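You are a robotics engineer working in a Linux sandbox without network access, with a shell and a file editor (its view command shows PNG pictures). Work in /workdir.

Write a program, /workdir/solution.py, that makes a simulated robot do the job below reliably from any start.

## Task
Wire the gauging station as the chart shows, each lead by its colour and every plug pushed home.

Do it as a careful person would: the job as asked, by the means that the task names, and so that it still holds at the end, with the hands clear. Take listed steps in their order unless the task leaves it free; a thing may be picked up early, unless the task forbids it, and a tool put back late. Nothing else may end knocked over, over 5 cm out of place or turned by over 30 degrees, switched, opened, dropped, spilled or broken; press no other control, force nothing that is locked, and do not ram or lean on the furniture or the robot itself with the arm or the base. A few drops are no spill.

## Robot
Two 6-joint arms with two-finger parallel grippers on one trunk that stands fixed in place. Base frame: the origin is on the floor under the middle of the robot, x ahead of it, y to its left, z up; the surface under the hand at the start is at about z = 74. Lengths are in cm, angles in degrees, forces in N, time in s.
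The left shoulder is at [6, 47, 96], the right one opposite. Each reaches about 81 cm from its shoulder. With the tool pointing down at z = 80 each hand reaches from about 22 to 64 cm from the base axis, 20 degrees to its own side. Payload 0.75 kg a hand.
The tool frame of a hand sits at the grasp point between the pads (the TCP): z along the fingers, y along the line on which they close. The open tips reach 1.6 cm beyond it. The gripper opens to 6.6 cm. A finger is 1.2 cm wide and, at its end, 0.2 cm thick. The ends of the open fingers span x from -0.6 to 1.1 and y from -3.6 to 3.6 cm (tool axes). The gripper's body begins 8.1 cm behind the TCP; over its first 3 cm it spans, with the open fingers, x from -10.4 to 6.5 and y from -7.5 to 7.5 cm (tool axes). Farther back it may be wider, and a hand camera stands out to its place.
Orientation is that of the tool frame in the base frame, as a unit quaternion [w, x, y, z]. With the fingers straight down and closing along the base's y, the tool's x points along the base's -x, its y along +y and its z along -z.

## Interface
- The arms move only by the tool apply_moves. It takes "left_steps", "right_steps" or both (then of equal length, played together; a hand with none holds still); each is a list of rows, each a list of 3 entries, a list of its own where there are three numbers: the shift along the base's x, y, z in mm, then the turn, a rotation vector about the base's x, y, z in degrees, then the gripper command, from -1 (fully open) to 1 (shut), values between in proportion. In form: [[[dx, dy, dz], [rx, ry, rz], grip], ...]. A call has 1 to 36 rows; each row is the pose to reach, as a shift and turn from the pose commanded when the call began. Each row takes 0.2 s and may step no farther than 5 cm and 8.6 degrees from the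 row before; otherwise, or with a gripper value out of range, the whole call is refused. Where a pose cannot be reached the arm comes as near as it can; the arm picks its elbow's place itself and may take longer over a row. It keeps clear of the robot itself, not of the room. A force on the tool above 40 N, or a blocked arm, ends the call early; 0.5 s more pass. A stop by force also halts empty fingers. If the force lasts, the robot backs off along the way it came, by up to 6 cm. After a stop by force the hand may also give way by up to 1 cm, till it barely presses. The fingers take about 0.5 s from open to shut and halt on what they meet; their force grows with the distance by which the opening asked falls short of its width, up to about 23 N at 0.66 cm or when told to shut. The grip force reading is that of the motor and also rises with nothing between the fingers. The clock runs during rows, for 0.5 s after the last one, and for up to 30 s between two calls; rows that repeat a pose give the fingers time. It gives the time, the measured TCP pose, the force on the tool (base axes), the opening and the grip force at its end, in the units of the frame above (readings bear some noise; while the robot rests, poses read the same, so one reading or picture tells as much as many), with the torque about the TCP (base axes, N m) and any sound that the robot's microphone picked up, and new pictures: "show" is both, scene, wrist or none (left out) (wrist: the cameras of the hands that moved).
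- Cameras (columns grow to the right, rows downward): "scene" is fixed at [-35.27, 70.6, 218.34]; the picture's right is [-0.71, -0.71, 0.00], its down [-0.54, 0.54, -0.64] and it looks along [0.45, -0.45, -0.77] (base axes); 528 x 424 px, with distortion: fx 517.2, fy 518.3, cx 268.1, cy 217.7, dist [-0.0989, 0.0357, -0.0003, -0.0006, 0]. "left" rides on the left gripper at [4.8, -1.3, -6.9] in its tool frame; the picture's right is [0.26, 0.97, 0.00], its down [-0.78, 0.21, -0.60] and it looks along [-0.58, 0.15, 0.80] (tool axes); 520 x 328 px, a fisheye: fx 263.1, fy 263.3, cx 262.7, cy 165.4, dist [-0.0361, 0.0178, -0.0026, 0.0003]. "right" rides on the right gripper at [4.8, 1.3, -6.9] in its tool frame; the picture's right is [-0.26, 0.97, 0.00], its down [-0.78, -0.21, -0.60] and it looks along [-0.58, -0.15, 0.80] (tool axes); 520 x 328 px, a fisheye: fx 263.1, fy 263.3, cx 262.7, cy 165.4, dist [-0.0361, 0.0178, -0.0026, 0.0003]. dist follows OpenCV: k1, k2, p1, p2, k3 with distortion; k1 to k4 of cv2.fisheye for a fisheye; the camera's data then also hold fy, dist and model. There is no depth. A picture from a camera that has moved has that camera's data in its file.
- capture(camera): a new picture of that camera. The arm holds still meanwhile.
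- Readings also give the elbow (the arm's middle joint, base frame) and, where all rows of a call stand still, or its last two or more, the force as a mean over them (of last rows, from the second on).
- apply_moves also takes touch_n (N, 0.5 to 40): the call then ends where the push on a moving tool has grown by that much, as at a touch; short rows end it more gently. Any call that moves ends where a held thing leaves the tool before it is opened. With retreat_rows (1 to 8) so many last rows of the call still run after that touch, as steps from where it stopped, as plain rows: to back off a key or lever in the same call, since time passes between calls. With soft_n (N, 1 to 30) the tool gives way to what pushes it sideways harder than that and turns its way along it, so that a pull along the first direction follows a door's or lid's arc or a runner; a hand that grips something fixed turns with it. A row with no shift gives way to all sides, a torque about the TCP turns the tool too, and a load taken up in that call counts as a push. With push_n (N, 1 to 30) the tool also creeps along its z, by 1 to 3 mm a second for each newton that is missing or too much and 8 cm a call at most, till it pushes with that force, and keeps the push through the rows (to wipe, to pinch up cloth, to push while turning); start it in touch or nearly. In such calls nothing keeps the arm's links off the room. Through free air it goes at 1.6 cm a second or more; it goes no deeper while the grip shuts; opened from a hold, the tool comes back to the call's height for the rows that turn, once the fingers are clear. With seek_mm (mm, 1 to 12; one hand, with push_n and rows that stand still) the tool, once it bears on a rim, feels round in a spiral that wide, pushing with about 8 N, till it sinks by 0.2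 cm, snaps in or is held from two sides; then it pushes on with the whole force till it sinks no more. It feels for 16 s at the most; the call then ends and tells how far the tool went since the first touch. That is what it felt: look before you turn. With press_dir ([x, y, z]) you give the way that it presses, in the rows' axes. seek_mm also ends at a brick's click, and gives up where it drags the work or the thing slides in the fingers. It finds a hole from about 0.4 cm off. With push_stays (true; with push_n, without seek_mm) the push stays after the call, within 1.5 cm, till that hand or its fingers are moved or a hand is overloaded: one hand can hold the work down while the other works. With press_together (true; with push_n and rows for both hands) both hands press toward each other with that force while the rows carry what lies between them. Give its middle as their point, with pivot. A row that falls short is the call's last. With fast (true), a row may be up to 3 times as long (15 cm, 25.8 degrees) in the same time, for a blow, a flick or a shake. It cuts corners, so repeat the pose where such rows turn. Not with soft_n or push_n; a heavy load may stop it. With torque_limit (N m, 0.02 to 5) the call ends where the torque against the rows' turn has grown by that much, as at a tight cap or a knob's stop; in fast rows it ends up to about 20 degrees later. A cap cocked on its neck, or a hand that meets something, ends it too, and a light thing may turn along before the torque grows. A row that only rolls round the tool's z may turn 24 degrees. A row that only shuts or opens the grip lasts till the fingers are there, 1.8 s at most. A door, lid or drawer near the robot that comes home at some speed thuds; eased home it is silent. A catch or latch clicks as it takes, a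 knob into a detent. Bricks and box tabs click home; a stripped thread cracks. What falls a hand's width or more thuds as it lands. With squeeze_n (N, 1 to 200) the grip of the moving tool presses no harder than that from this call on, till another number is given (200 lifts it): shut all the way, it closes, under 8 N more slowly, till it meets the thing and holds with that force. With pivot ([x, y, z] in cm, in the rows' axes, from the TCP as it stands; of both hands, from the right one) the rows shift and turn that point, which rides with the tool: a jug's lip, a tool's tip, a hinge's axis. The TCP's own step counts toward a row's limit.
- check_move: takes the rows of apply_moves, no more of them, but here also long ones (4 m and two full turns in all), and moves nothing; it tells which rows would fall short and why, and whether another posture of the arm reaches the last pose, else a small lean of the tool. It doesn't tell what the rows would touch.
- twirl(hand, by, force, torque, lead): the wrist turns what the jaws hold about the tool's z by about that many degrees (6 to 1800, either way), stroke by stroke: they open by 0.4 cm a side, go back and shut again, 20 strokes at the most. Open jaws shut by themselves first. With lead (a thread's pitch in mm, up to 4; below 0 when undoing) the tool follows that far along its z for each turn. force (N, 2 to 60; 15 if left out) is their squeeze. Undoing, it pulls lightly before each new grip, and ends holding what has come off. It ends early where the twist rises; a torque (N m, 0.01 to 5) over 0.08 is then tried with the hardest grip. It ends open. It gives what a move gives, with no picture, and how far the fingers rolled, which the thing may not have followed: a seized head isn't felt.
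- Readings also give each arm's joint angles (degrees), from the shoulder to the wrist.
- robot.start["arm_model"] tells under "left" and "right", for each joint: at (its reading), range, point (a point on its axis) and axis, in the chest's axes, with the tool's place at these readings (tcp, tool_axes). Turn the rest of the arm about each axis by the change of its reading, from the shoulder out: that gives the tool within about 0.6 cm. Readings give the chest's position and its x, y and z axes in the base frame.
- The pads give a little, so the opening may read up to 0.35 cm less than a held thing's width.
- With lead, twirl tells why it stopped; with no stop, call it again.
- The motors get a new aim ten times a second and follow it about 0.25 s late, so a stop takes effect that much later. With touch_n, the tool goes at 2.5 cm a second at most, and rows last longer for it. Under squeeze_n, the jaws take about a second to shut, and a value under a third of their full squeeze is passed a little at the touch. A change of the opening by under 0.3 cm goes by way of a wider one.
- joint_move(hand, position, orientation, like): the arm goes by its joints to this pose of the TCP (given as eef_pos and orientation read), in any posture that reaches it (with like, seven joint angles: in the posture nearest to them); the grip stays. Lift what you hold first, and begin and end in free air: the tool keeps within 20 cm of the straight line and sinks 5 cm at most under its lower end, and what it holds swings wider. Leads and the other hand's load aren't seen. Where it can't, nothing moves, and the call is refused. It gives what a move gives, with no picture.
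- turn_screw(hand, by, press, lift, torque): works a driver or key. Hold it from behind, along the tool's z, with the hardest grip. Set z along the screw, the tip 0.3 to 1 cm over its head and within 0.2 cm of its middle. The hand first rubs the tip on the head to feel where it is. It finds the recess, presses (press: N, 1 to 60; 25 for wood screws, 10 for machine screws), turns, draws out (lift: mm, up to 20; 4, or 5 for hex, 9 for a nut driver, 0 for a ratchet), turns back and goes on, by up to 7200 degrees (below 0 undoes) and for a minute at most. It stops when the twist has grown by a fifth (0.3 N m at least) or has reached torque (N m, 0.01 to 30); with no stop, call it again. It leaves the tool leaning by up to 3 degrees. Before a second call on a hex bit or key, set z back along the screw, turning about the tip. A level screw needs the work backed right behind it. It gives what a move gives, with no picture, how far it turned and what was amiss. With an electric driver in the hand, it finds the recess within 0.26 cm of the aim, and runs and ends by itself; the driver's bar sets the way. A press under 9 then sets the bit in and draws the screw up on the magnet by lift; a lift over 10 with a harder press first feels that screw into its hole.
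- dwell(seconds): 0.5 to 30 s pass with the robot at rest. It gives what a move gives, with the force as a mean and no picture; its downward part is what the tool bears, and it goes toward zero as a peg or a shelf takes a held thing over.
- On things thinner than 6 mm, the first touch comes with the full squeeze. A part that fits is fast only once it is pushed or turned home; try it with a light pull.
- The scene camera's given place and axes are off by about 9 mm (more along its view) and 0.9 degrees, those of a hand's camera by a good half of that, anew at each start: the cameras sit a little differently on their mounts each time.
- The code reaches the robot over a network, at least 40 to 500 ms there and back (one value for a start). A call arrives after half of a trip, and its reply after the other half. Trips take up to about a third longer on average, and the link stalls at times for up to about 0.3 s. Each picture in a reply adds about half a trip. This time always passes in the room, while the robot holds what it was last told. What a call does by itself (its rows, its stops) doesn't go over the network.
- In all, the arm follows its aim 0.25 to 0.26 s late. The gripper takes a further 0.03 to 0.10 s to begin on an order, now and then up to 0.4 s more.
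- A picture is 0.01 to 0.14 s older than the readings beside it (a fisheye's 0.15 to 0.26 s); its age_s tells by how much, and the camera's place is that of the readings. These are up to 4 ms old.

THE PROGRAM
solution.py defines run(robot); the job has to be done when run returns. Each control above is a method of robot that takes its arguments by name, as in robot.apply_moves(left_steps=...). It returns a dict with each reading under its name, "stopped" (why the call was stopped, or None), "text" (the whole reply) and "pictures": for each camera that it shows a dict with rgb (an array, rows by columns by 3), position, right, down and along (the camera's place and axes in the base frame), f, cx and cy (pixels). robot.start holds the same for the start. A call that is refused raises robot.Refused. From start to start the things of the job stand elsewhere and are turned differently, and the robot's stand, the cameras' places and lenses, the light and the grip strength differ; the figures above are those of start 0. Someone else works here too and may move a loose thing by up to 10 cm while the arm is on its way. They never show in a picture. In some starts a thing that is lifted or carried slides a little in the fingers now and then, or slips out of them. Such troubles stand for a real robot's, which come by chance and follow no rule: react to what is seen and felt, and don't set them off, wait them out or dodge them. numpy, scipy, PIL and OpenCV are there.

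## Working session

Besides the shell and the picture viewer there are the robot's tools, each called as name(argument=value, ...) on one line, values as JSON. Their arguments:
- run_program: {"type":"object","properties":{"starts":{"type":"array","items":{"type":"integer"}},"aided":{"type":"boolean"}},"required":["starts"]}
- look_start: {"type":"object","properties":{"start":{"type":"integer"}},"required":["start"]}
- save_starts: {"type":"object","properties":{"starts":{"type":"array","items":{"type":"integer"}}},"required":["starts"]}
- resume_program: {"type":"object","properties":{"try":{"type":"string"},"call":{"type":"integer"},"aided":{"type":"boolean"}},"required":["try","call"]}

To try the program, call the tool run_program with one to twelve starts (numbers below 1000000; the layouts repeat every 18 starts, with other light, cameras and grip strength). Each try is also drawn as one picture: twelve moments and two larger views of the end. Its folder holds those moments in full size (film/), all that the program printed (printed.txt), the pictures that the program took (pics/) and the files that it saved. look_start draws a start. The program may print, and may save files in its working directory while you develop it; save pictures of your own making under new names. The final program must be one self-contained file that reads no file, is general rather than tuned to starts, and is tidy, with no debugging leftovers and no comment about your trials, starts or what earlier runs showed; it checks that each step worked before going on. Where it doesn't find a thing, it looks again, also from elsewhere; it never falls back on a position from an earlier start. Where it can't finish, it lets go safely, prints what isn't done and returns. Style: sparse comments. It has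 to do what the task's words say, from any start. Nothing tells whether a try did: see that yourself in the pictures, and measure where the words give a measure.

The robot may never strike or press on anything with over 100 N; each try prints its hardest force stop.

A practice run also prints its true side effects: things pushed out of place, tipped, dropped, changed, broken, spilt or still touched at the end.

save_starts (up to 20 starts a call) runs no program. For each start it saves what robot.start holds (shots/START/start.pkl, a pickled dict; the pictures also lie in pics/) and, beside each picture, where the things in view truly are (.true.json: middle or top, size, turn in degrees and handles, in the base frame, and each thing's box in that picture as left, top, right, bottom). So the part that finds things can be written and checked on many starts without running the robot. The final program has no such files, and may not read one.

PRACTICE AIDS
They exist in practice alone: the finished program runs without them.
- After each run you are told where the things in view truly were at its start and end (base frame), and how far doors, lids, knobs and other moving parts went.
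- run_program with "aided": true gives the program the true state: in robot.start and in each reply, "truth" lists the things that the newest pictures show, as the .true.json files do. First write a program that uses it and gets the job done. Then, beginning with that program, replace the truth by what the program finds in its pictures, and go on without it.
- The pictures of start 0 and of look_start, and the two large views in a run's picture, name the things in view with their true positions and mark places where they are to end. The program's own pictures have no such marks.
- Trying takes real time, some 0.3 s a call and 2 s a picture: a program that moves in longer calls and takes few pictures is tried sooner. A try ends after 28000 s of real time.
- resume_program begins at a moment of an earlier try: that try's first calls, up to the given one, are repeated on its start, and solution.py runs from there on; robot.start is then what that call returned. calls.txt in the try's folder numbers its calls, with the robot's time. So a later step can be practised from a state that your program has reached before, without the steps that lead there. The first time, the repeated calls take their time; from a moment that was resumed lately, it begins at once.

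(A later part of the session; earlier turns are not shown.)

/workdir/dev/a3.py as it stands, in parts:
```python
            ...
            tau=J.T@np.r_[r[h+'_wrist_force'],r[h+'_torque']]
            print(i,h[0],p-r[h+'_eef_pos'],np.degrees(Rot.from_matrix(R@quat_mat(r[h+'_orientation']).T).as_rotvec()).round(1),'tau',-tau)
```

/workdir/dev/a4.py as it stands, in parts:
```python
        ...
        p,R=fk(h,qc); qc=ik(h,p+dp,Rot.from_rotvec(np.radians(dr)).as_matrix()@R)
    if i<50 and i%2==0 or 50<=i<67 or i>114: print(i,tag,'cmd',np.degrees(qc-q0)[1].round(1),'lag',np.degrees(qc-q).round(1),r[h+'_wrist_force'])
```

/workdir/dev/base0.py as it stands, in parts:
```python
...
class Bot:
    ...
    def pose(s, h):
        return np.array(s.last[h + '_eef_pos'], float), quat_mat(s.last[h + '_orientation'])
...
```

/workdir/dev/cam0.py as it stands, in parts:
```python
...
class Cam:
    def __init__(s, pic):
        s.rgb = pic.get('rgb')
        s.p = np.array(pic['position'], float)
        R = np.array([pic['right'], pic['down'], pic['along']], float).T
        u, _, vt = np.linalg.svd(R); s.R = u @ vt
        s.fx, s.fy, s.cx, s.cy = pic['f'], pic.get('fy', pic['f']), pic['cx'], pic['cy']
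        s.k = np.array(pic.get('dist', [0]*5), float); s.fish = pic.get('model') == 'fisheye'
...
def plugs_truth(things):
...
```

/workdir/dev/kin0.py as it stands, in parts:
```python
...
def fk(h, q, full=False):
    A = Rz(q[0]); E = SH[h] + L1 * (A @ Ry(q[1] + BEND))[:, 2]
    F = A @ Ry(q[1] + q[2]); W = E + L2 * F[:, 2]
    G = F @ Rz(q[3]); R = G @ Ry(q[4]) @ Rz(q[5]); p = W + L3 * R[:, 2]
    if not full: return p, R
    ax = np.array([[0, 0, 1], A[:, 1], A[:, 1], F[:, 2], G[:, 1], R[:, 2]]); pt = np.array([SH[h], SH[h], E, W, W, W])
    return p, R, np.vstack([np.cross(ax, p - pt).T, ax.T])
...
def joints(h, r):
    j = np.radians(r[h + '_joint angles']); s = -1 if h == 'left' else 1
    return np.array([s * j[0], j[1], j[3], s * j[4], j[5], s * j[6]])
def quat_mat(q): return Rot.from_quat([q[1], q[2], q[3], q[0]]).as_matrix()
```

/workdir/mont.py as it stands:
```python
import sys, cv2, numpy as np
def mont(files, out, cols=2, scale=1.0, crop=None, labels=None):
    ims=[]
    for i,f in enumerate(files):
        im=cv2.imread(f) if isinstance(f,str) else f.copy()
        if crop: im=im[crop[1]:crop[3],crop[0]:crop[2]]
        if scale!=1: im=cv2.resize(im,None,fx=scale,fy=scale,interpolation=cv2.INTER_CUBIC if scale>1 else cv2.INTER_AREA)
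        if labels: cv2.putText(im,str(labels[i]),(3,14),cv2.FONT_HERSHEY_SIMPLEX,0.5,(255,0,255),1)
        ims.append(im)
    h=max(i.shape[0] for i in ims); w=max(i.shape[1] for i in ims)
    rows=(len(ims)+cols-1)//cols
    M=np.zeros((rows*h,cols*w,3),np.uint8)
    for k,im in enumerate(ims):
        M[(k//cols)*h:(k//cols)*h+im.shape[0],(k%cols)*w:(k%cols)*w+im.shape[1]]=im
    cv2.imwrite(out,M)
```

View /workdir/v/c.png

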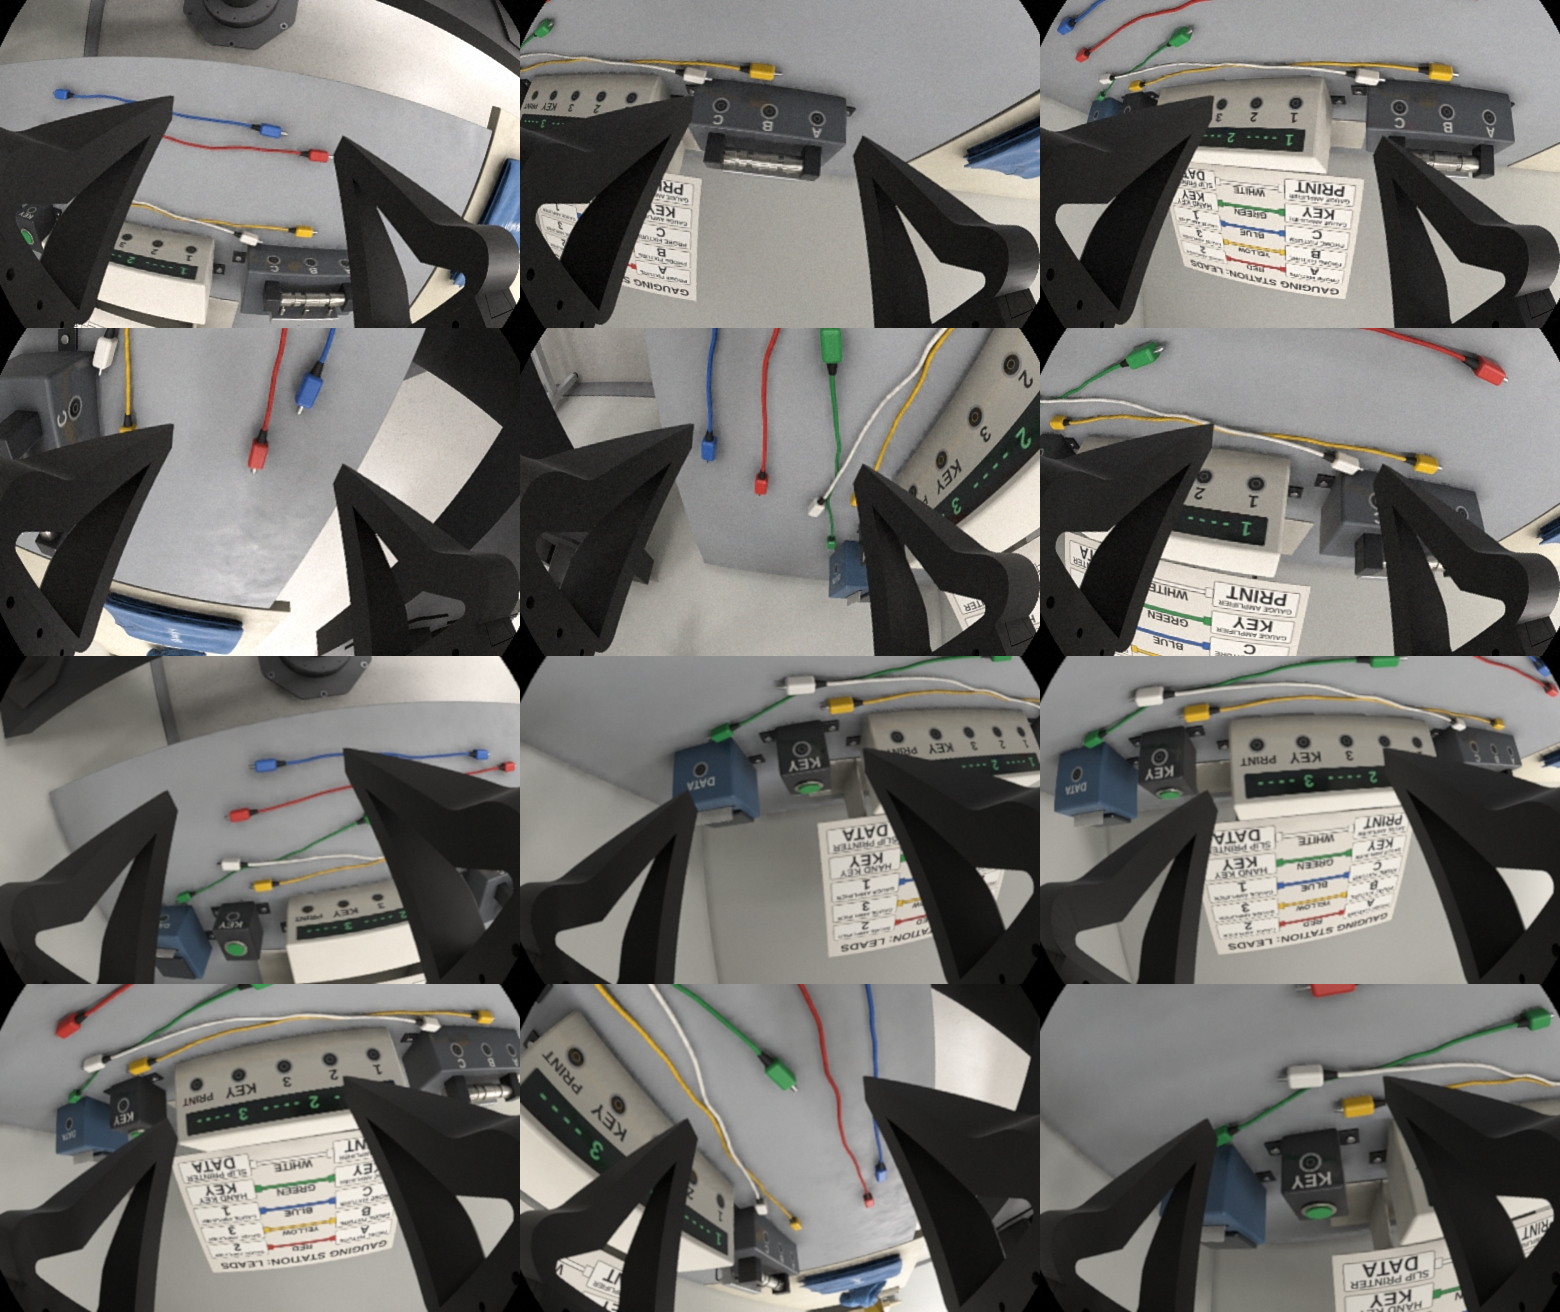

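```bash
cd /workdir; mkdir -p src; cat > src/a_geom.py <<'EOF'
"""Wires the gauging station: reads the chart, then plugs in both ends of each lead.

Lengths are in cm. A frame is a rotation matrix whose columns are its axes.
"""
import base64
import copy
import itertools
import zlib

import cv2
import numpy as np
from scipy.optimize import least_squares, linear_sum_assignment
from scipy.spatial.transform import Rotation

BENCH = 74.0
HANDS = ('left', 'right')
SIDE = {'left': 1.0, 'right': -1.0}
X, Y, Z = np.eye(3)


# Geometry

def unit(v):
    return v / np.maximum(np.linalg.norm(v, axis=-1, keepdims=True), 1e-9)


def turn(vector):
    return cv2.Rodrigues(np.asarray(vector, float))[0]


def turn_of(frame):
    return Rotation.from_matrix(frame).as_rotvec()


def about_y(angle):
    c, s = np.cos(angle), np.sin(angle)
    return np.array([[c, 0, s], [0, 1, 0], [-s, 0, c]])


def about_z(angle):
    c, s = np.cos(angle), np.sin(angle)
    return np.array([[c, -s, 0], [s, c, 0], [0, 0, 1]])


def heading(vector):
    return float(np.degrees(np.arctan2(vector[1], vector[0])))


def tool_frame(yaw, pitch, roll=0.0):
    """Fingers down, leaning by pitch toward yaw and by roll about that way; camera behind."""
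    return (about_z(np.radians(yaw)) @ turn(np.radians(roll) * X)
            @ about_y(-np.radians(pitch)) @ np.diag([-1.0, 1.0, -1.0]))


def grid(*axes):
    return np.array(list(itertools.product(*axes)), float)


def ramp(value, low, high):
    return np.clip((value - low) / (high - low), 0, 1)


EOF
cat > src/b_view.py <<'EOF'
# Pictures

class View:
    """A picture of a hand's fisheye camera, with the camera's pose."""

    def __init__(self, picture):
        self.rgb = picture['rgb'].astype(np.float32)
        self.pos = np.array(picture['position'], float)
        u, _, vt = np.linalg.svd(np.array([picture[k] for k in ('right', 'down', 'along')], float).T)
        self.frame = u @ vt
        self.focal = np.array([picture['f'], picture['fy']])
        self.centre = np.array([picture['cx'], picture['cy']])
        self.lens = np.append(np.asarray(picture['dist'], float)[3::-1], 1.0)
        self.grey = self.rgb.mean(axis=2)
        self.smooth = cv2.GaussianBlur(self.rgb, (0, 0), 0.6)
        rows, cols = np.indices(self.grey.shape)
        self.free = (np.hypot(*((np.dstack([cols, rows]) - self.centre) / self.focal).T).T < 0.95).astype(np.float32)
        self.maps = {}

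    def placed(self, pos, frame):
        view = copy.copy(self)
        view.pos, view.frame = pos, frame
        return view

    def project(self, points):
        q = (points - self.pos) @ self.frame
        radius = np.maximum(np.hypot(q[..., 0], q[..., 1]), 1e-9)
        angle = np.minimum(np.arctan2(radius, q[..., 2]), 1.8)
        scale = angle * np.polyval(self.lens, angle ** 2) / radius
        return q[..., :2] * scale[..., None] * self.focal + self.centre

    def rays(self, pixels):
        flat = (np.asarray(pixels, float) - self.centre) / self.focal
        radius = angle = np.linalg.norm(flat, axis=-1, keepdims=True)
        for _ in range(5):
            angle = radius / np.polyval(self.lens, angle ** 2)
        return np.concatenate([unit(flat) * np.sin(angle), np.cos(angle)], -1) @ self.frame.T

    def sample(self, image, points):
        return pick(image, self.project(points))

    def colour(self, name):
        """How much each pixel looks like a lead's colour, or like 'black' rubber (0 to 1)."""
        if not self.maps:
            self.maps.update(colour_maps(self.smooth))
        return self.maps[name]


def pick(image, pixels):
    """Bilinear samples of an image; 0 outside it."""
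    flat = np.asarray(pixels, np.float32).reshape(-1, 2)
    padded = np.pad(flat, ((0, -len(flat) % 256), (0, 0))).reshape(-1, 256, 2)
    values = cv2.remap(image, padded, None, cv2.INTER_LINEAR)
    return values.reshape(-1, *image.shape[2:])[:len(flat)].reshape(*pixels.shape[:-1], *image.shape[2:])


def colour_maps(rgb):
    top, low = rgb.max(axis=2), rgb.min(axis=2)
    plain = (top > np.percentile(top, 55)) & (low > 0.7 * top) & (top < 250)
    tint = np.median(rgb[plain], axis=0) if plain.any() else np.full(3, 150, np.float32)
    balanced = rgb * (tint.mean() / tint)
    r, g, b = (balanced / (balanced.max(axis=2, keepdims=True) + 12)).transpose(2, 0, 1)
    grey = balanced.mean(axis=2)
    small = cv2.resize(np.minimum(grey, 255).astype(np.uint8), None, fx=0.25, fy=0.25, interpolation=cv2.INTER_AREA)
    lit = np.maximum(small, np.uint8(0.5 * tint.mean()))
    around = cv2.resize(cv2.medianBlur(lit, 21), grey.shape[::-1]).astype(np.float32)
    pale = 1 - ramp(np.maximum(np.maximum(r, g), b) - np.minimum(np.minimum(r, g), b), 0.18, 0.32)
    return {'red': ramp(r - g - np.abs(g - b), 0.12, 0.32),
            'yellow': ramp(np.minimum(g - b, 1.5 * (r - b) - 0.2), 0.18, 0.36),
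            'blue': ramp(b - np.maximum(r, g), 0.2, 0.36),
            'green': ramp(g - np.maximum(r, b), 0.12, 0.3),
            'white': ramp(grey / around, 1.03, 1.15) * pale,
            'black': (1 - ramp(balanced.max(axis=2) / tint.mean(), 0.42, 0.66)).astype(np.float32),
            'pale': pale * ramp(grey / tint.mean(), 0.35, 0.55)}


def peaks(score, radius, least):
    """Rows and columns of a map's local maxima, best first."""
    wide = cv2.dilate(score, np.ones((2 * radius + 1,) * 2, np.uint8))
    found = []
    for spot in sorted(np.argwhere((score >= wide) & (score > least)), key=lambda s: -score[tuple(s)]):
        if all(np.abs(spot - other).max() > radius for other in found):
            found.append(spot)
    return found


def edge_offsets(profile, offsets, weight):
    """Where each row of edge strengths peaks, to a fraction of a step, and how strongly."""
    best = np.clip(np.argmax(profile * weight, axis=1), 1, len(offsets) - 2)
    rows = np.arange(len(profile))
    a, b, c = (profile[rows, best + k] for k in (-1, 0, 1))
    shift = np.clip(0.5 * (a - c) / np.minimum(a - 2 * b + c, -1e-6), -1, 1)
    return offsets[best] + shift * (offsets[1] - offsets[0]), b


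def pose_step(view, pos, frame, model, normals, gaps, weights, prior):
    """One robust Gauss-Newton step that moves a model's outline onto the edges found.

    prior is (pos, frame, spread): the expected pose and its spread, in that frame's axes.
    """
    pos0, frame0, spread = prior
    arms = model @ frame.T
    pixels = view.project(pos + arms)
    moves = [np.broadcast_to(a, arms.shape) for a in frame0.T] + [np.cross(a, arms) for a in frame0.T]
    jac = np.array([((view.project(pos + arms + 1e-3 * m) - pixels) * normals).sum(1) for m in moves]).T / 1e-3
    away = np.r_[pos - pos0, turn_of(frame @ frame0.T)].reshape(2, 3) @ frame0
    stiff = 1 / np.asarray(spread) ** 2
    step = np.zeros(6)
    for width in (2.5, 1.2, 0.7):
        w = weights / (1 + ((gaps - jac @ step) / width) ** 2)
        step = np.linalg.solve(jac.T * w @ jac + np.diag(stiff), jac.T * w @ gaps - stiff * away.ravel())
    return pos + frame0 @ step[:3], turn(frame0 @ step[3:]) @ frame, gaps - jac @ step


EOF
cat > src/c_plug.py <<'EOF'
# Plugs. A plug's frame sits in the middle of its body, with x along the pin.

COLOURS = ('red', 'yellow', 'blue', 'green', 'white')
BODY_HALF = np.array([1.3, 0.75, 0.75])
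PIN_TIP = 2.5


def circle(x, radius, count=24):
    angles = np.arange(count) * 2 * np.pi / count
    return np.c_[np.full(count, x), radius * np.cos(angles), radius * np.sin(angles)]


def rounded_box(half, radius):
    ball = unit(grid(*[np.linspace(0, 1, 4)] * 3)[1:])
    return ((half - radius + radius * ball) * grid(*[(-1, 1)] * 3)[:, None]).reshape(-1, 3)


BODY = rounded_box(BODY_HALF, 0.25)
BOOT = np.r_[circle(-1.3, 0.5), circle(-2.5, 0.3)]
CORD = np.r_[circle(-2.5, 0.26), circle(-3.5, 0.36)]


class Plug:
    def __init__(self, colour, pos, frame, score=0.0):
        self.colour, self.pos, self.frame, self.score = colour, pos, frame, score

    @property
    def axis(self):
        return self.frame[:, 0]


def outline(view, pos, frame, cloud):
    """The silhouette of a convex cloud: model points on it, their pixels and outward normals, the polygon."""
    pixels = view.project(pos + cloud @ frame.T)
    order = cv2.convexHull(pixels.astype(np.float32), returnPoints=False).ravel()
    order = np.append(order, order[0])
    sides = np.diff(pixels[order], axis=0)
    run = np.r_[0, np.cumsum(np.linalg.norm(sides, axis=1))]
    stops = np.linspace(0, run[-1], int(np.clip(run[-1] / 1.5, 16, 110)), endpoint=False)
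    model = np.array([np.interp(stops, run, cloud[order, k]) for k in range(3)]).T
    along = unit(sides[np.searchsorted(run, stops, side='right') - 1])
    return model, view.project(pos + model @ frame.T), along[:, ::-1] * [1, -1], pixels[order]


def inside(polygon, pixels, margin=0.0):
    normals = unit(np.diff(polygon, axis=0))[:, ::-1] * [1, -1]
    return (pixels @ normals.T - (polygon[:-1] * normals).sum(1)).max(axis=1) < margin


def plug_outline(view, pos, frame):
    """The visible contour of body and boot, and which of its points belong to the boot."""
    body, boot, cord = (outline(view, pos, frame, cloud) for cloud in (BODY, BOOT, CORD))
    from_behind = (view.pos - pos) @ frame[:, 0] < -BODY_HALF[0] - 1.0
    keep_body = ~inside(boot[3], body[1], 1.0)
    keep_boot = ~inside(cord[3], boot[1], 0.5) & (from_behind | ~inside(body[3], boot[1], 1.0))
    model, pixels, normals = (np.r_[body[k][keep_body], boot[k][keep_boot]] for k in range(3))
    return model, pixels, normals, np.arange(len(model)) >= keep_body.sum()


def fit_plug(view, colour, pos, frame, prior, reaches=(4, 3, 2, 1.5), ignore_mask=False):
    """Refines a plug's pose on the edges of its body and boot; the score is the share that fits."""
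    own = view.colour('pale' if colour == 'white' else colour)
    for reach in reaches:
        model, pixels, normals, on_boot = plug_outline(view, pos, frame)
        offsets = np.linspace(-reach - 0.5, reach + 0.5, int(4 * reach) + 3)
        line = pixels[:, None] + normals[:, None] * offsets[:, None]
        inner, outer = line - 0.9 * normals[:, None], line + 0.9 * normals[:, None]
        strength = np.linalg.norm(pick(view.smooth, outer) - pick(view.smooth, inner), axis=2)
        deep, far = line - 1.8 * normals[:, None], line + 1.8 * normals[:, None]
        body = pick(own, deep) * (1 if colour == 'white' else 1 - 0.8 * pick(own, far))
        boot = pick(view.colour('black'), deep) * (pick(view.grey, outer) > pick(view.grey, inner))
        belongs = np.where(on_boot[:, None], boot, body) + 0.02
        gaps, found = edge_offsets(strength, offsets, belongs * np.exp(-0.5 * (offsets / reach) ** 2))
        right_side = belongs[np.arange(len(gaps)), np.abs(offsets - gaps[:, None]).argmin(1)]
        seen = pick(np.ones_like(view.free) if ignore_mask else view.free, pixels) > 0.99
        weights = ramp(found, 6, 40) * ramp(right_side, 0.1, 0.5) * seen
        pos, frame, misses = pose_step(view, pos, frame, model, normals, gaps, 2 * weights, prior)
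    fits = (np.abs(misses) < 1.0) * ramp(weights, 0.05, 0.3)
    plug = Plug(colour, pos, frame, float(fits.mean()))
    plug.seen = float(seen.mean())
    return plug


def plug_likeness(view, colour, pos, axis):
    """How well plugs at these places and with these axes explain the picture's colours."""
    across = unit(np.cross(axis, pos - view.pos))

    def mean(name, spots):
        points = pos[:, None] + spots[:, :1] * axis[:, None] + spots[:, 1:] * across[:, None]
        return view.sample(view.colour(name), points).mean(axis=1)

    boot = grid((-2.2, -1.9), (-0.12, 0.12))
    return (mean(colour, grid((-0.9, -0.45, 0, 0.45, 0.9), (-0.45, 0, 0.45)))
            - 0.7 * mean(colour, grid((-0.8, 0, 0.8), (-1.35, 1.35)))
            - 0.3 * mean(colour, grid((2.3,), (-0.4, 0, 0.4)))
            + 0.6 * mean('black', boot) - 0.3 * mean(colour, boot)
            - 0.4 * mean('black', grid((-2.3, -2.0), (-0.95, 0.95)))
            + 0.25 * mean(colour, grid((-3.2, -2.9), (0,))))


def find_plugs(view, colour, on_bench, height_doubt=0.3):
    """The plugs of one colour that lie on the bench, best first."""
    step, level = 0.2, BENCH + BODY_HALF[2]
    xs, ys = (np.arange(c - 45, c + 45, step) for c in view.pos[:2])
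    xs = xs[(xs > 12) & (xs < 70)]
    plane = np.stack(np.broadcast_arrays(xs[:, None], ys, level), -1)
    near = np.linalg.norm(plane - view.pos, axis=2) < 3.0 * (view.pos[2] - level)
    top = view.sample(view.colour(colour) * view.free, plane)
    disc = cv2.getStructuringElement(cv2.MORPH_ELLIPSE, (7, 7)).astype(np.float32)
    blobs = cv2.GaussianBlur(cv2.filter2D(top, -1, disc / disc.sum()), (0, 0), 1.5) * (near & on_bench(plane))
    trials = grid(np.radians(np.arange(0, 360, 12)), np.arange(-0.9, 1, 0.3), np.arange(-0.9, 1, 0.3))
    axes = np.c_[np.cos(trials[:, 0]), np.sin(trials[:, 0]), np.zeros(len(trials))]
    plugs = []
    for spot in peaks(blobs.astype(np.float32), 6, 0.45)[:12]:
        places = plane[tuple(spot)] + np.c_[trials[:, 1:], np.zeros(len(trials))]
        likeness = plug_likeness(view, colour, places, axes)
        best = np.argmax(likeness)
        if likeness[best] < 0.8:
            continue
        pos, frame = places[best], about_z(trials[best, 0])
        reach = np.clip(90 / np.linalg.norm(pos - view.pos), 2, 7)
        prior = (pos, frame, (1, 1, height_doubt, 0.12, 0.06, 0.4))
        plug = fit_plug(view, colour, pos, frame, prior, (reach, 0.7 * reach, 2, 1.5, 1.5))
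        plug.likeness = float(plug_likeness(view, colour, plug.pos[None], plug.axis[None])[0])
        if plug.score > 0.5 and plug.likeness > 0.8:
            plugs.append(plug)
    plugs.sort(key=lambda p: -p.score - p.likeness)
    return [p for k, p in enumerate(plugs) if all(np.linalg.norm(p.pos - q.pos) > 1.4 for q in plugs[:k])]


EOF
cat > dev/lib.py <<'EOF'
import sys, glob, pickle, json, time
sys.path.insert(0,'/workdir'); sys.path.insert(0,'/workdir/dev')
from mont import mont
for f in sorted(glob.glob('/workdir/src/*.py')): exec(compile(open(f).read(), f, 'exec'))
from cam0 import plugs_truth
import kin0
np.set_printoptions(precision=2,suppress=True,linewidth=200)
def draw_plug(im, view, p, s=1, col=(255,0,255)):
    m,px,n,b=plug_outline(view,p.pos,p.frame)
    for q in px: im[int(np.clip((q[1]+.5)*s,0,im.shape[0]-1)),int(np.clip((q[0]+.5)*s,0,im.shape[1]-1))]=col
def big(view,s=1):
    return cv2.resize(view.rgb[...,::-1].astype(np.uint8),None,fx=s,fy=s,interpolation=cv2.INTER_CUBIC)
def all_truth(st):
    T={}
    for c in ['scene','left','right']:
        for t in json.load(open(f'/workdir/shots/{st}/pics/000_{c}.true.json'))['things']: T[(t['name'],tuple(t['centre']))]=t
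    return plugs_truth(list(T.values()))
def crop(im,c,s,w=40,h=30):
    x,y=int(c[0]*s),int(c[1]*s); P=cv2.copyMakeBorder(im,h*s,h*s,w*s,w*s,cv2.BORDER_CONSTANT)
    x=np.clip(x,0,im.shape[1]); y=np.clip(y,0,im.shape[0])
    return P[y:y+2*h*s,x:x+2*w*s].copy()
EOF
cat > dev/a6.py <<'EOF'
from lib import *
log=pickle.load(open('runs/007_start8/log.pkl','rb'))
V=[l for l in log if l[0]=='view']
ims=[];ls=[]
t=time.time()
for i in (1,2,7,9,13,17,19,24,28):
    v=View(V[i][2]['pictures'][V[i][1]])
    for c in COLOURS:
        for p in find_plugs(v,c,lambda P:P[...,0]<60,1.0):
            im=big(v,3); draw_plug(im,v,p,3); ims.append(crop(im,v.project(p.pos),3,30,24)); ls.append('%d %.2f %.2f %.1f'%(i,p.score,p.likeness,p.pos[2]))
print(time.time()-t)
mont(ims,'v/c.png',8,labels=ls)
EOF
python3 dev/a6.py
```

```text
2.826996326446533
```

View /workdir/v/c.png

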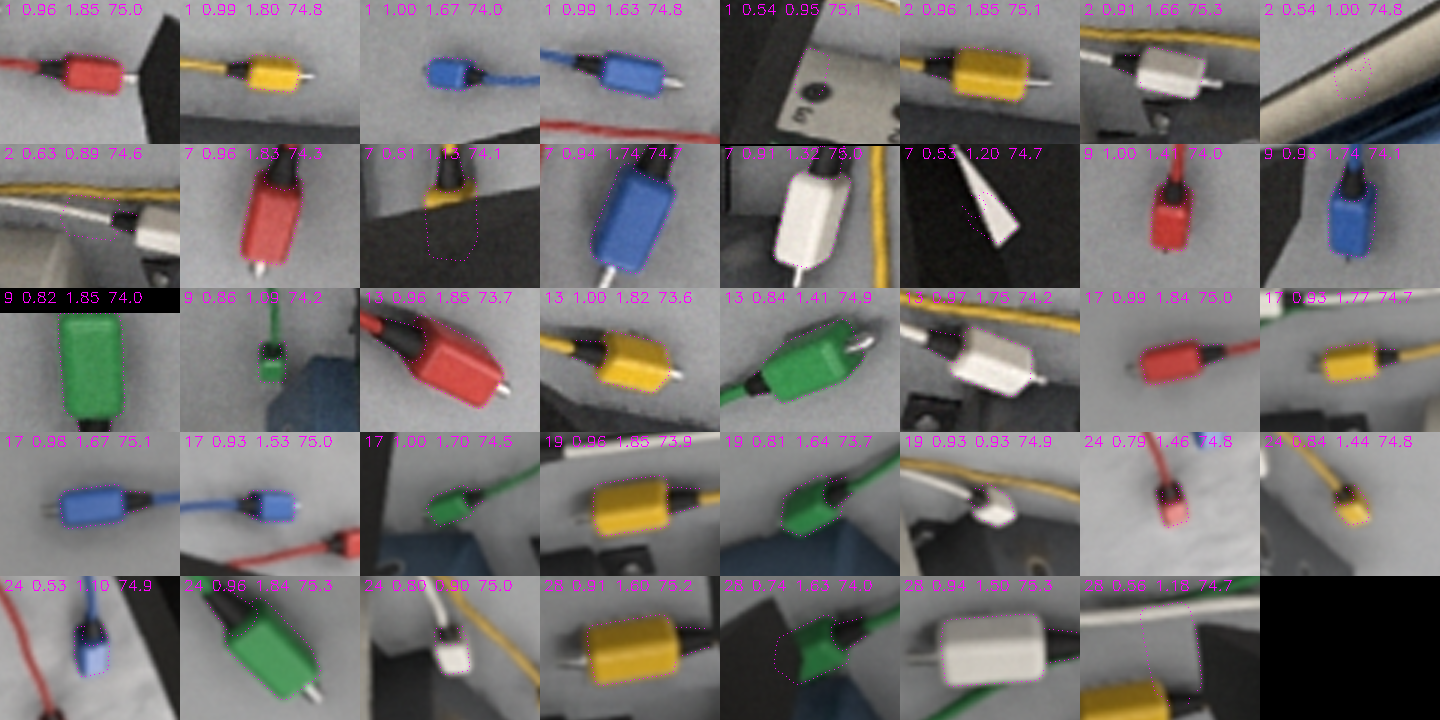

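```bash
cd /workdir; cat > src/d_socket.py <<'EOF'
# Sockets. A socket's frame sits on the face of its box, with x into the hole.

DISC, RIM = 0.68, 0.88


def face_points(pos, frame, across, up):
    """Points of a face as an upright picture seen from the front."""
    return pos - np.asarray(across)[None, :, None] * frame[:, 1] + np.asarray(up)[::-1, None, None] * frame[:, 2]


def ring_likeness(view, places, frame, scale=1.0):
    """How much brighter than its dark disc the rim is, in most directions."""
    spokes = circle(0, scale, 16) @ frame.T

    def at(radius):
        points = places[:, None] + radius * spokes
        return np.log(view.sample(view.grey, points) + 8), view.sample(view.free, points) > 0.99

    (rim, rim_seen), (disc, disc_seen) = at((DISC + RIM) / 2), at(0.75 * DISC)
    seen = rim_seen & disc_seen
    contrast = np.clip(rim - disc, -0.3, 0.45) * seen
    return contrast.sum(1) / np.maximum(seen.sum(1), 9) / 0.45


def fit_ring(view, pos, frame, spread, reaches=(3, 2, 1.5)):
    """Refines a socket's place on the edge between disc and rim; returns it and the share that fits."""
    model = circle(0, DISC, 48)
    prior = (pos, frame, np.r_[spread, 1e-4, 1e-4, 1e-4])
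    for reach in reaches:
        pixels = view.project(pos + model @ frame.T)
        along = unit(np.roll(pixels, -1, 0) - np.roll(pixels, 1, 0))
        normals = along[:, ::-1] * [1, -1]
        normals *= np.sign((normals * (pixels - pixels.mean(0))).sum(1))[:, None]
        offsets = np.linspace(-reach - 0.5, reach + 0.5, int(4 * reach) + 3)
        line = pixels[:, None] + normals[:, None] * offsets[:, None]
        inner, outer = (pick(view.smooth, line + s * normals[:, None]).mean(axis=2) for s in (-0.7, 0.7))
        gaps, found = edge_offsets(outer - inner, offsets, np.exp(-0.5 * (offsets / reach) ** 2) / (inner + 30))
        weights = ramp(found / (inner.min(axis=1) + 10), 0.05, 0.25) * (pick(view.free, pixels) > 0.99)
        pos, _, misses = pose_step(view, pos, frame, model, normals, gaps, 4 * weights, prior)
    return pos, float(((np.abs(misses) < 0.6) * ramp(weights, 0.1, 0.5)).mean())


def find_rings(view, ahead=55.0):
    """Socket-like rings on faces that look toward the robot from about that far ahead."""
    step = 0.12
    across, up = np.arange(-45, 45, step), np.arange(-7, 7, step)
    plane = face_points(np.array([ahead, view.pos[1], BENCH + 4]), np.eye(3), across, up)
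    front = np.log(view.sample(view.grey, plane) + 8)
    free = cv2.erode(view.sample(view.free, plane), np.ones((13, 13), np.uint8)) > 0.99
    radii = np.hypot(*np.meshgrid(*[np.arange(-11, 12) * step] * 2))
    scales = (0.72, 0.82, 0.92, 1.03, 1.15, 1.3)
    scores = []
    for scale in scales:
        rim = np.exp(-0.5 * ((radii / scale - (DISC + RIM) / 2) / 0.06) ** 2)
        disc = radii / scale < DISC - 0.12
        scores.append(cv2.filter2D(front, -1, (rim / rim.sum() - disc / disc.sum()).astype(np.float32)))
    rings = []
    for spot in map(tuple, peaks(np.max(scores, axis=0) * free, 8, 0.2)[:60]):
        scale = scales[np.argmax([s[spot] for s in scores])]
        pos = view.pos + (plane[spot] - view.pos) / scale
        if ring_likeness(view, pos[None], np.eye(3))[0] > 0.4:
            pos, score = fit_ring(view, pos, np.eye(3), (3, 3, 3), (2, 1.5, 1.5))
            if score > 0.7:
                rings.append((pos, score))
    return rings


EOF
cat > dev/a7.py <<'EOF'
from lib import *
log=pickle.load(open('runs/007_start8/log.pkl','rb'))
V=[l for l in log if l[0]=='view']
ims=[];ls=[]
t=time.time()
for i in (2,3,4,12,13,18,19,20,28):
    v=View(V[i][2]['pictures'][V[i][1]])
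    R=find_rings(v)
    for pos,s in sorted(R,key=lambda r:-r[0][1]):
        im=v.sample(v.rgb,face_points(pos,np.eye(3),np.arange(-2.5,2.5,.05),np.arange(-1.5,3,.05)))[...,::-1].astype(np.uint8)
        ims.append(im.copy()); ls.append('%d %.2f %.0f'%(i,s,pos[0]))
print(time.time()-t)
mont(ims,'v/c.png',14,labels=ls)
EOF
python3 dev/a7.py
```

```text
1.5715558528900146
```

View /workdir/v/c.png

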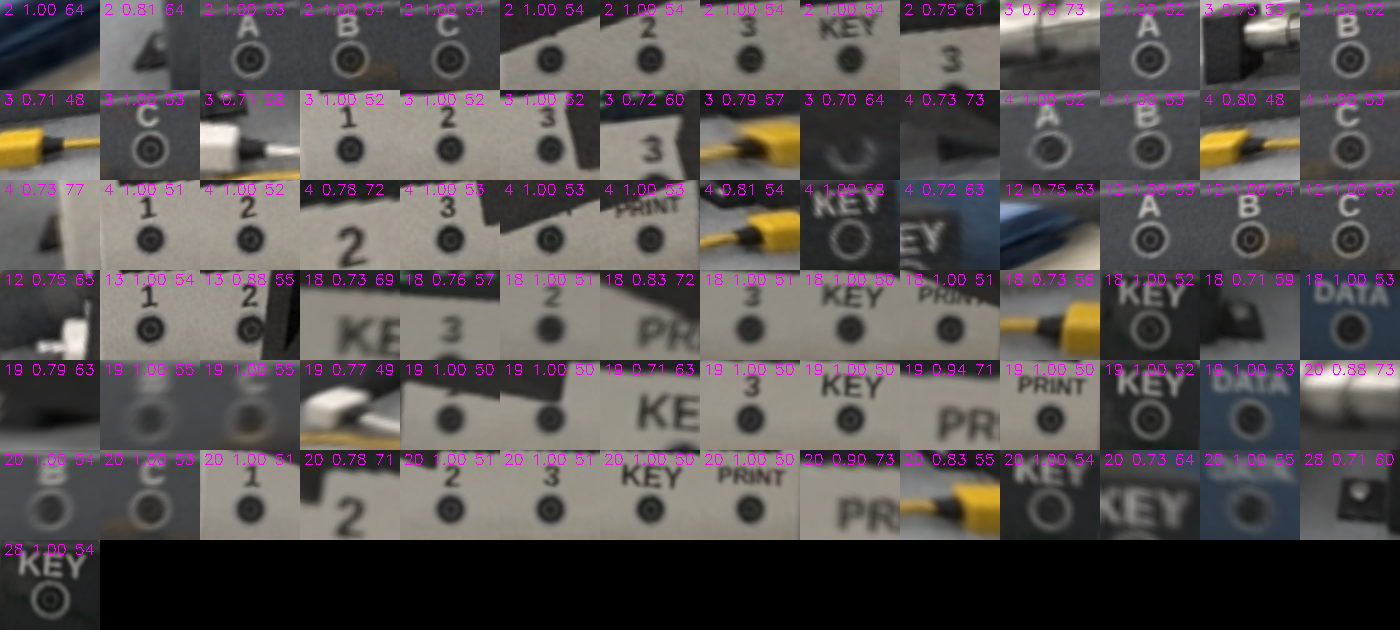

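```bash
cd /workdir; sed -i 's/^DISC, RIM = 0.68, 0.88/DISC, RIM = 0.75, 0.95/' src/d_socket.py; cat > dev/a8.py <<'EOF'
from lib import *
NAMES=['A','B','C','1','2','3','KEY','PRINT','HKEY','DATA']
def tile(v,pos,m=0): return v.sample(v.grey,face_points(pos,np.eye(3),np.arange(-2.4-m,2.41+m,.1),np.arange(-1.2-m,3.01+m,.1)))
log=pickle.load(open('runs/007_start8/log.pkl','rb'))
V=[l for l in log if l[0]=='view']
def good(i):
    v=View(V[i][2]['pictures'][V[i][1]]); return [tile(v,p) for p,s in sorted(find_rings(v),key=lambda r:-r[0][1]) if s>0.96 and p[0]<63 and abs(p[2]-78)<4]
a=good(3); b=good(20); c=good(19); print(len(a),len(b),len(c))
T=a[:6]+b[5:7]+c[-2:]
mont([cv2.cvtColor(t.astype(np.uint8),cv2.COLOR_GRAY2BGR) for t in T],'v/c.png',10,2)
data={}
for st in (0,4,8,14):
    log=pickle.load(open(f'runs/007_start{st}/log.pkl','rb')); tr=all_truth(st)
    D=[]
    for tag,h,cap,rd in log:
        v=View(cap['pictures'][h]); so=[]; pl=[]
        if v.frame[0,2]>0.3:
            for pos,s in find_rings(v):
                if s<0.9: continue
                big_=tile(v,pos,0.3); sc=[cv2.matchTemplate(big_,t,cv2.TM_CCOEFF_NORMED).max() for t in T]
                if max(sc)>0.8: so.append((int(np.argmax(sc)),pos,max(sc)))
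        for c in COLOURS:
            for p in find_plugs(v,c,lambda P:P[...,0]<60,1.0):
                if p.score<0.85: continue
                d=[(np.linalg.norm(t[1]-p.pos),k) for k,t in enumerate(tr) if t[0]==c]
                if min(d)[0]<9: pl.append((min(d)[1],p.pos,p.frame,p.score))
        pic=dict(cap['pictures'][h]); pic['rgb']=pic['rgb'][:2,:2]
        D.append((tag,h,pic,rd,so,pl))
    data[st]=(D,tr); print(st,[(len(d[4]),len(d[5])) for d in D])
pickle.dump(data,open('dev/obs.pkl','wb'))
EOF
python3 dev/a8.py
```

```text
6 8 9
0 [(3, 6), (1, 5), (1, 4), (3, 5), (3, 0), (6, 1), (7, 1), (1, 3), (0, 2), (0, 3), (0, 4), (0, 4), (0, 3), (0, 2), (1, 1), (1, 1), (3, 1), (6, 3), (1, 1), (0, 1), (0, 2), (1, 1), (1, 1), (1, 2), (2, 3), (3, 4), (4, 1), (7, 2), (8, 2), (1, 4), (0, 1), (0, 3), (0, 0), (0, 1), (0, 3), (0, 1), (1, 2), (3, 2), (5, 3), (5, 5), (2, 2), (3, 2), (0, 1), (2, 1), (1, 1), (1, 3)]
4 [(3, 8), (4, 7), (2, 4), (2, 5), (7, 2), (8, 5), (7, 3), (2, 5), (0, 1), (0, 3), (0, 3), (0, 3), (0, 4), (0, 1), (3, 3), (1, 3), (4, 3), (7, 5), (1, 3), (2, 3), (3, 4), (1, 4), (1, 2), (1, 3), (2, 3), (4, 5), (4, 3), (5, 1), (8, 3), (3, 3), (0, 0), (0, 3), (0, 3), (0, 3), (0, 4), (0, 1), (0, 4), (2, 4), (3, 4), (5, 4), (2, 5), (2, 5), (2, 4), (2, 5), (2, 4), (1, 4)]
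8 [(3, 6), (3, 5), (3, 5), (5, 4), (5, 2), (6, 2), (6, 3), (2, 4), (0, 0), (0, 3), (0, 4), (0, 3), (0, 3), (0, 1), (3, 1), (1, 3), (4, 4), (6, 6), (1, 3), (2, 3), (1, 2), (1, 3), (2, 3), (1, 2), (1, 6), (3, 5), (5, 3), (5, 2), (6, 2), (3, 3), (0, 1), (0, 3), (0, 1), (0, 1), (0, 1), (0, 2), (1, 2), (2, 4), (4, 4), (3, 6), (2, 5), (2, 4), (1, 3), (2, 4), (2, 4), (2, 4)]
14 [(0, 6), (0, 4), (0, 2), (0, 4), (4, 0), (8, 1), (6, 1), (0, 2), (0, 1), (0, 3), (0, 2), (0, 2), (0, 4), (0, 1), (0, 1), (1, 1), (0, 1), (6, 3), (0, 2), (0, 2), (0, 2), (1, 2), (0, 2), (0, 0), (0, 2), (0, 5), (6, 0), (6, 2), (7, 1), (0, 2), (0, 1), (0, 3), (0, 3), (0, 1), (0, 2), (0, 2), (0, 0), (5, 2), (6, 1), (3, 3), (0, 2), (0, 3), (3, 2), (0, 2), (0, 2), (0, 1)]
```

View /workdir/v/c.png

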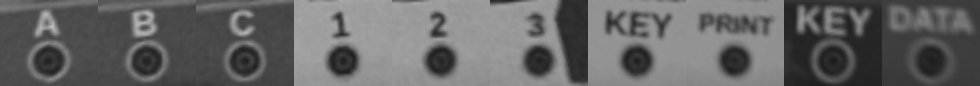

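```bash
cd /workdir; cat > dev/a9.py <<'EOF'
from lib import *
data=pickle.load(open('dev/obs.pkl','rb'))
def solve(st, mode):
    D,tr=data[st]
    views=[View(d[2]) for d in D]
    S0=np.array([np.median([p for d in D for k,p,s in d[4] if k==i] or [[55,0,78]],axis=0) for i in range(10)])
    pre=[]
    for d,v in zip(D,views):
        h=d[1]; p=np.array(d[3][h+'_eef_pos']); R=kin0.quat_mat(d[3][h+'_orientation']); q=kin0.joints(h,d[3])
        _,_,J=kin0.fk(h,q,True)
        obs=[(0,k,v.project(pos),np.linalg.norm(pos-v.pos)) for k,pos,s in d[4]]+[(1,k,v.project(pos),np.linalg.norm(pos-v.pos)) for k,pos,f,s in d[5]]
        pre.append((HANDS.index(h),p,R,q,J,obs,np.array(d[3][h+'_wrist_force'])))
    n=len(D); K=mode['K']
    def cam(x,i):
        a,p,R,q,J,obs,F=pre[i]; v=views[i]
        th=x[60+a*K:60+(a+1)*K]; nz=x[60+2*K+6*i:60+2*K+6*i+6]
        tw=mode['f'](th,p,R,q,J,F)+ (J@nz if mode.get('jn') else nz*[30,30,30,1,1,1])
        Q=turn(tw[3:]); return v.placed(p+tw[:3]+Q@(v.pos-p+R@th[:3]),Q@v.frame),tw
    def res(x,raw=False):
        S=S0+x[:30].reshape(10,3); P=np.array([t[1] for t in tr]+[np.zeros(3)]*(10-len(tr)))+x[30:60].reshape(10,3); out=[]; rr=[]
        for i in range(n):
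            v,_=cam(x,i)
            for kind,k,uv,rg in pre[i][5]:
                W=(P if kind else S)[k]; e=v.project(W)-uv; out.append(e/(0.5 if kind else 0.25)); rr.append((kind,rg,np.linalg.norm(W-v.pos)/rg,*e,k,i))
        if raw: return np.array(rr),S
        return np.concatenate(out+[x[:30]/10,x[30:60]/0.03,x[60:60+2*K]/np.tile(mode['s'],2),x[60+2*K:]/np.radians(mode['n'])])
    N=60+2*K+6*n
    from scipy.sparse import lil_matrix
    m=len(res(np.zeros(N))); A=lil_matrix((m,N)); r=0
    for i in range(n):
        for kind,k,uv,rg in pre[i][5]:
            A[r:r+2,kind*30+3*k:kind*30+3*k+3]=1; a=pre[i][0]; A[r:r+2,60+a*K:60+(a+1)*K]=1; A[r:r+2,60+2*K+6*i:60+2*K+6*i+6]=1; r+=2
    for j in range(N): A[r+j,j]=1
    from scipy.optimize._numdiff import approx_derivative, group_columns
    g=group_columns(A); x=np.zeros(N); nob=r
    for it in range(12):
        f=res(x); Jm=approx_derivative(res,x,method='2-point',sparsity=(A,g),f0=f,abs_step=1e-6).toarray()
        w=np.ones(m); w[:nob]=1/(1+(f[:nob]/(2 if it>4 else 40/(it+1)))**2)
        x-=np.linalg.solve(Jm.T*w@Jm,Jm.T*w@f)
    rr,S=res(x,True); f=res(x)
    cost=np.sum(4*np.log1p((f[:nob]/2)**2))+np.sum(f[nob:]**2)
    return x,rr,S,cost,[cam(x,i) for i in range(n)],pre
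d2r=np.pi/180
M={'tool':dict(K=6,f=lambda th,p,R,q,J,F:np.r_[0,0,0,R@th[3:6]],s=[.5]*3+[.1]*3,n=0.3),
   'joint':dict(K=12,f=lambda th,p,R,q,J,F:np.r_[0,0,0,R@th[3:6]]+J@th[6:12],s=[.5]*3+[.1]*3+[.05]*6,n=0.3),
   'joint+b':dict(K=15,f=lambda th,p,R,q,J,F:np.r_[th[12:15],R@th[3:6]]+J@th[6:12],s=[.5]*3+[.1]*3+[.05]*6+[1]*3,n=0.3),
   }
if __name__=='__main__':
  for st in (0,4,8):
    for name,m in M.items():
        x,rr,S,cost,cams,pre=solve(st,m); K=m['K']
        nz=x[60+2*K:].reshape(-1,6)
        print(st,name,'cost %.0f'%cost,'px',np.median(np.abs(rr[:,3:5])).round(2),'noise',nz.std(0)*[30,30,30,57,57,57])
        for a in (0,1):
            th=x[60+a*K:60+(a+1)*K]; print('    ',th[:3],np.degrees(th[3:12]),th[12:])
    print(S.T); 
    for kind in (0,1):
        for lo,hi in ((5,17),(17,25),(25,35),(35,60)):
            s=(rr[:,0]==kind)&(rr[:,1]>lo)&(rr[:,1]<hi)
            if s.any(): print('range ratio',kind,lo,hi,s.sum(),np.median(rr[s,2]).round(3),rr[s,2].std().round(3),end=';')
    print()
EOF
python3 dev/a9.py
```

```text
0 tool cost 2760 px 0.19 noise [0.38 0.45 0.25 0.59 0.42 0.69]
     [-0.31  1.66  0.07] [-1.03  2.65 -3.66] []
     [ 0.49  0.53 -0.52] [-0.84  0.01  1.28] []
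0 joint cost 1082 px 0.09 noise [0.08 0.15 0.12 0.28 0.1  0.15]
     [ 0.   0.6 -0.6] [ 0.88  0.02 -0.43  2.12  1.41 -1.84 -3.54  3.88 -0.24] []
     [ 0.34  0.38 -0.63] [-0.31  0.32  1.12  0.2   0.24 -0.07  0.14 -0.52  0.24] []
0 joint+b cost 1068 px 0.08 noise [0.08 0.14 0.13 0.28 0.1  0.14]
     [ 0.08  0.62 -0.53] [ 0.77 -0.09 -0.95  1.4   1.23 -1.3  -3.74  3.73 -0.34] [0.76 0.28 0.2 ]
     [ 0.33  0.36 -0.76] [-0.45  0.26  0.98 -0.05  0.12  0.01  0.03 -0.37  0.2 ] [-0.1   0.27 -0.19]
[[ 51.64  51.61  51.58  51.54  51.53  49.39  51.52  51.52  51.55  51.52]
 [ 28.37  22.35  16.33   3.71  -1.65  -0.54 -12.37 -17.74 -29.43 -42.35]
 [ 78.04  78.01  77.97  77.98  77.96  81.22  77.93  77.93  77.89  77.88]]
range ratio 0 17 25 20 1.064 0.046;range ratio 0 25 35 43 1.083 0.061;range ratio 0 35 60 25 0.967 0.061;range ratio 1 17 25 36 0.993 0.013;range ratio 1 25 35 40 1.0 0.026;range ratio 1 35 60 28 0.997 0.017;
4 tool cost 1252 px 0.08 noise [0.25 0.21 0.18 0.4  0.37 0.34]
     [ 0.87 -0.71 -0.74] [ 1.   -1.16  3.16] []
     [ 0.13 -0.05  0.02] [-0.44 -0.13  0.19] []
4 joint cost 675 px 0.06 noise [0.06 0.06 0.1  0.13 0.11 0.08]
     [ 0.55 -0.26 -0.47] [-0.73 -0.17  2.39 -0.44 -0.92  1.25 -0.16 -2.48  0.49] []
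     [-0.04 -0.05 -0.18] [ 0.04 -0.2  -0.82 -0.48  0.26 -0.18  1.48 -0.26 -0.19] []
4 joint+b cost 668 px 0.06 noise [0.05 0.06 0.1  0.12 0.1  0.07]
     [ 0.52 -0.25 -0.53] [-0.59 -0.15  2.63 -0.04 -0.99  1.16 -0.   -2.36  0.57] [-0.35 -0.28 -0.19]
     [-0.06 -0.06 -0.25] [-0.03 -0.21 -0.93 -0.65  0.06 -0.12  1.39 -0.17 -0.22] [-0.11  0.15 -0.22]
[[ 56.52  56.55  56.55  56.52  56.53  59.71  56.49  56.5   56.54  56.58]
 [ 28.3   22.34  16.37   3.73  -1.62  -8.96 -12.34 -17.71 -29.37 -42.37]
 [ 77.96  77.94  77.94  77.95  77.94  76.64  77.95  77.95  77.93  77.91]]
range ratio 0 17 25 14 1.079 0.012;range ratio 0 25 35 48 1.073 0.042;range ratio 0 35 60 42 1.027 0.078;range ratio 1 17 25 47 0.999 0.012;range ratio 1 25 35 66 0.983 0.02;range ratio 1 35 60 49 1.008 0.023;
8 tool cost 1038 px 0.08 noise [0.25 0.15 0.18 0.2  0.4  0.17]
     [ 0.16  0.28 -0.07] [-0.09  0.3   5.5 ] []
     [-0.62 -0.06  0.72] [ 2.08 -0.05 -2.31] []
8 joint cost 612 px 0.06 noise [0.04 0.06 0.04 0.06 0.04 0.05]
     [ 0.07  0.24 -0.13] [-0.31  0.22  4.74  0.21 -0.07  0.11 -0.67 -0.15  1.2 ] []
     [-0.33  0.23  0.54] [ 0.23 -0.26 -1.86 -0.2   0.9  -1.4  -0.73  2.56 -0.44] []
8 joint+b cost 600 px 0.06 noise [0.02 0.04 0.03 0.04 0.03 0.04]
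     [ 0.07  0.25 -0.17] [-0.25  0.21  4.83  0.34 -0.12  0.14 -0.63 -0.1   1.21] [-0.08 -0.13 -0.06]
     [-0.33  0.17  0.16] [ 0.08 -0.48 -1.55  0.24  0.13 -0.6  -0.68  2.89 -0.38] [ 0.68  0.13 -0.54]
[[ 56.47  56.49  56.5   56.52  56.51  56.42  56.51  56.53  56.58  56.59]
 [ 28.33  22.34  16.36   3.71  -7.02  -6.96 -12.38 -17.75 -29.4  -42.35]
 [ 78.02  78.    78.    77.98  77.97  78.07  77.98  77.95  77.93  77.91]]
range ratio 0 17 25 23 1.057 0.017;range ratio 0 25 35 41 1.048 0.044;range ratio 0 35 60 35 1.031 0.067;range ratio 1 17 25 39 0.987 0.013;range ratio 1 25 35 60 0.985 0.02;range ratio 1 35 60 46 0.988 0.023;
```

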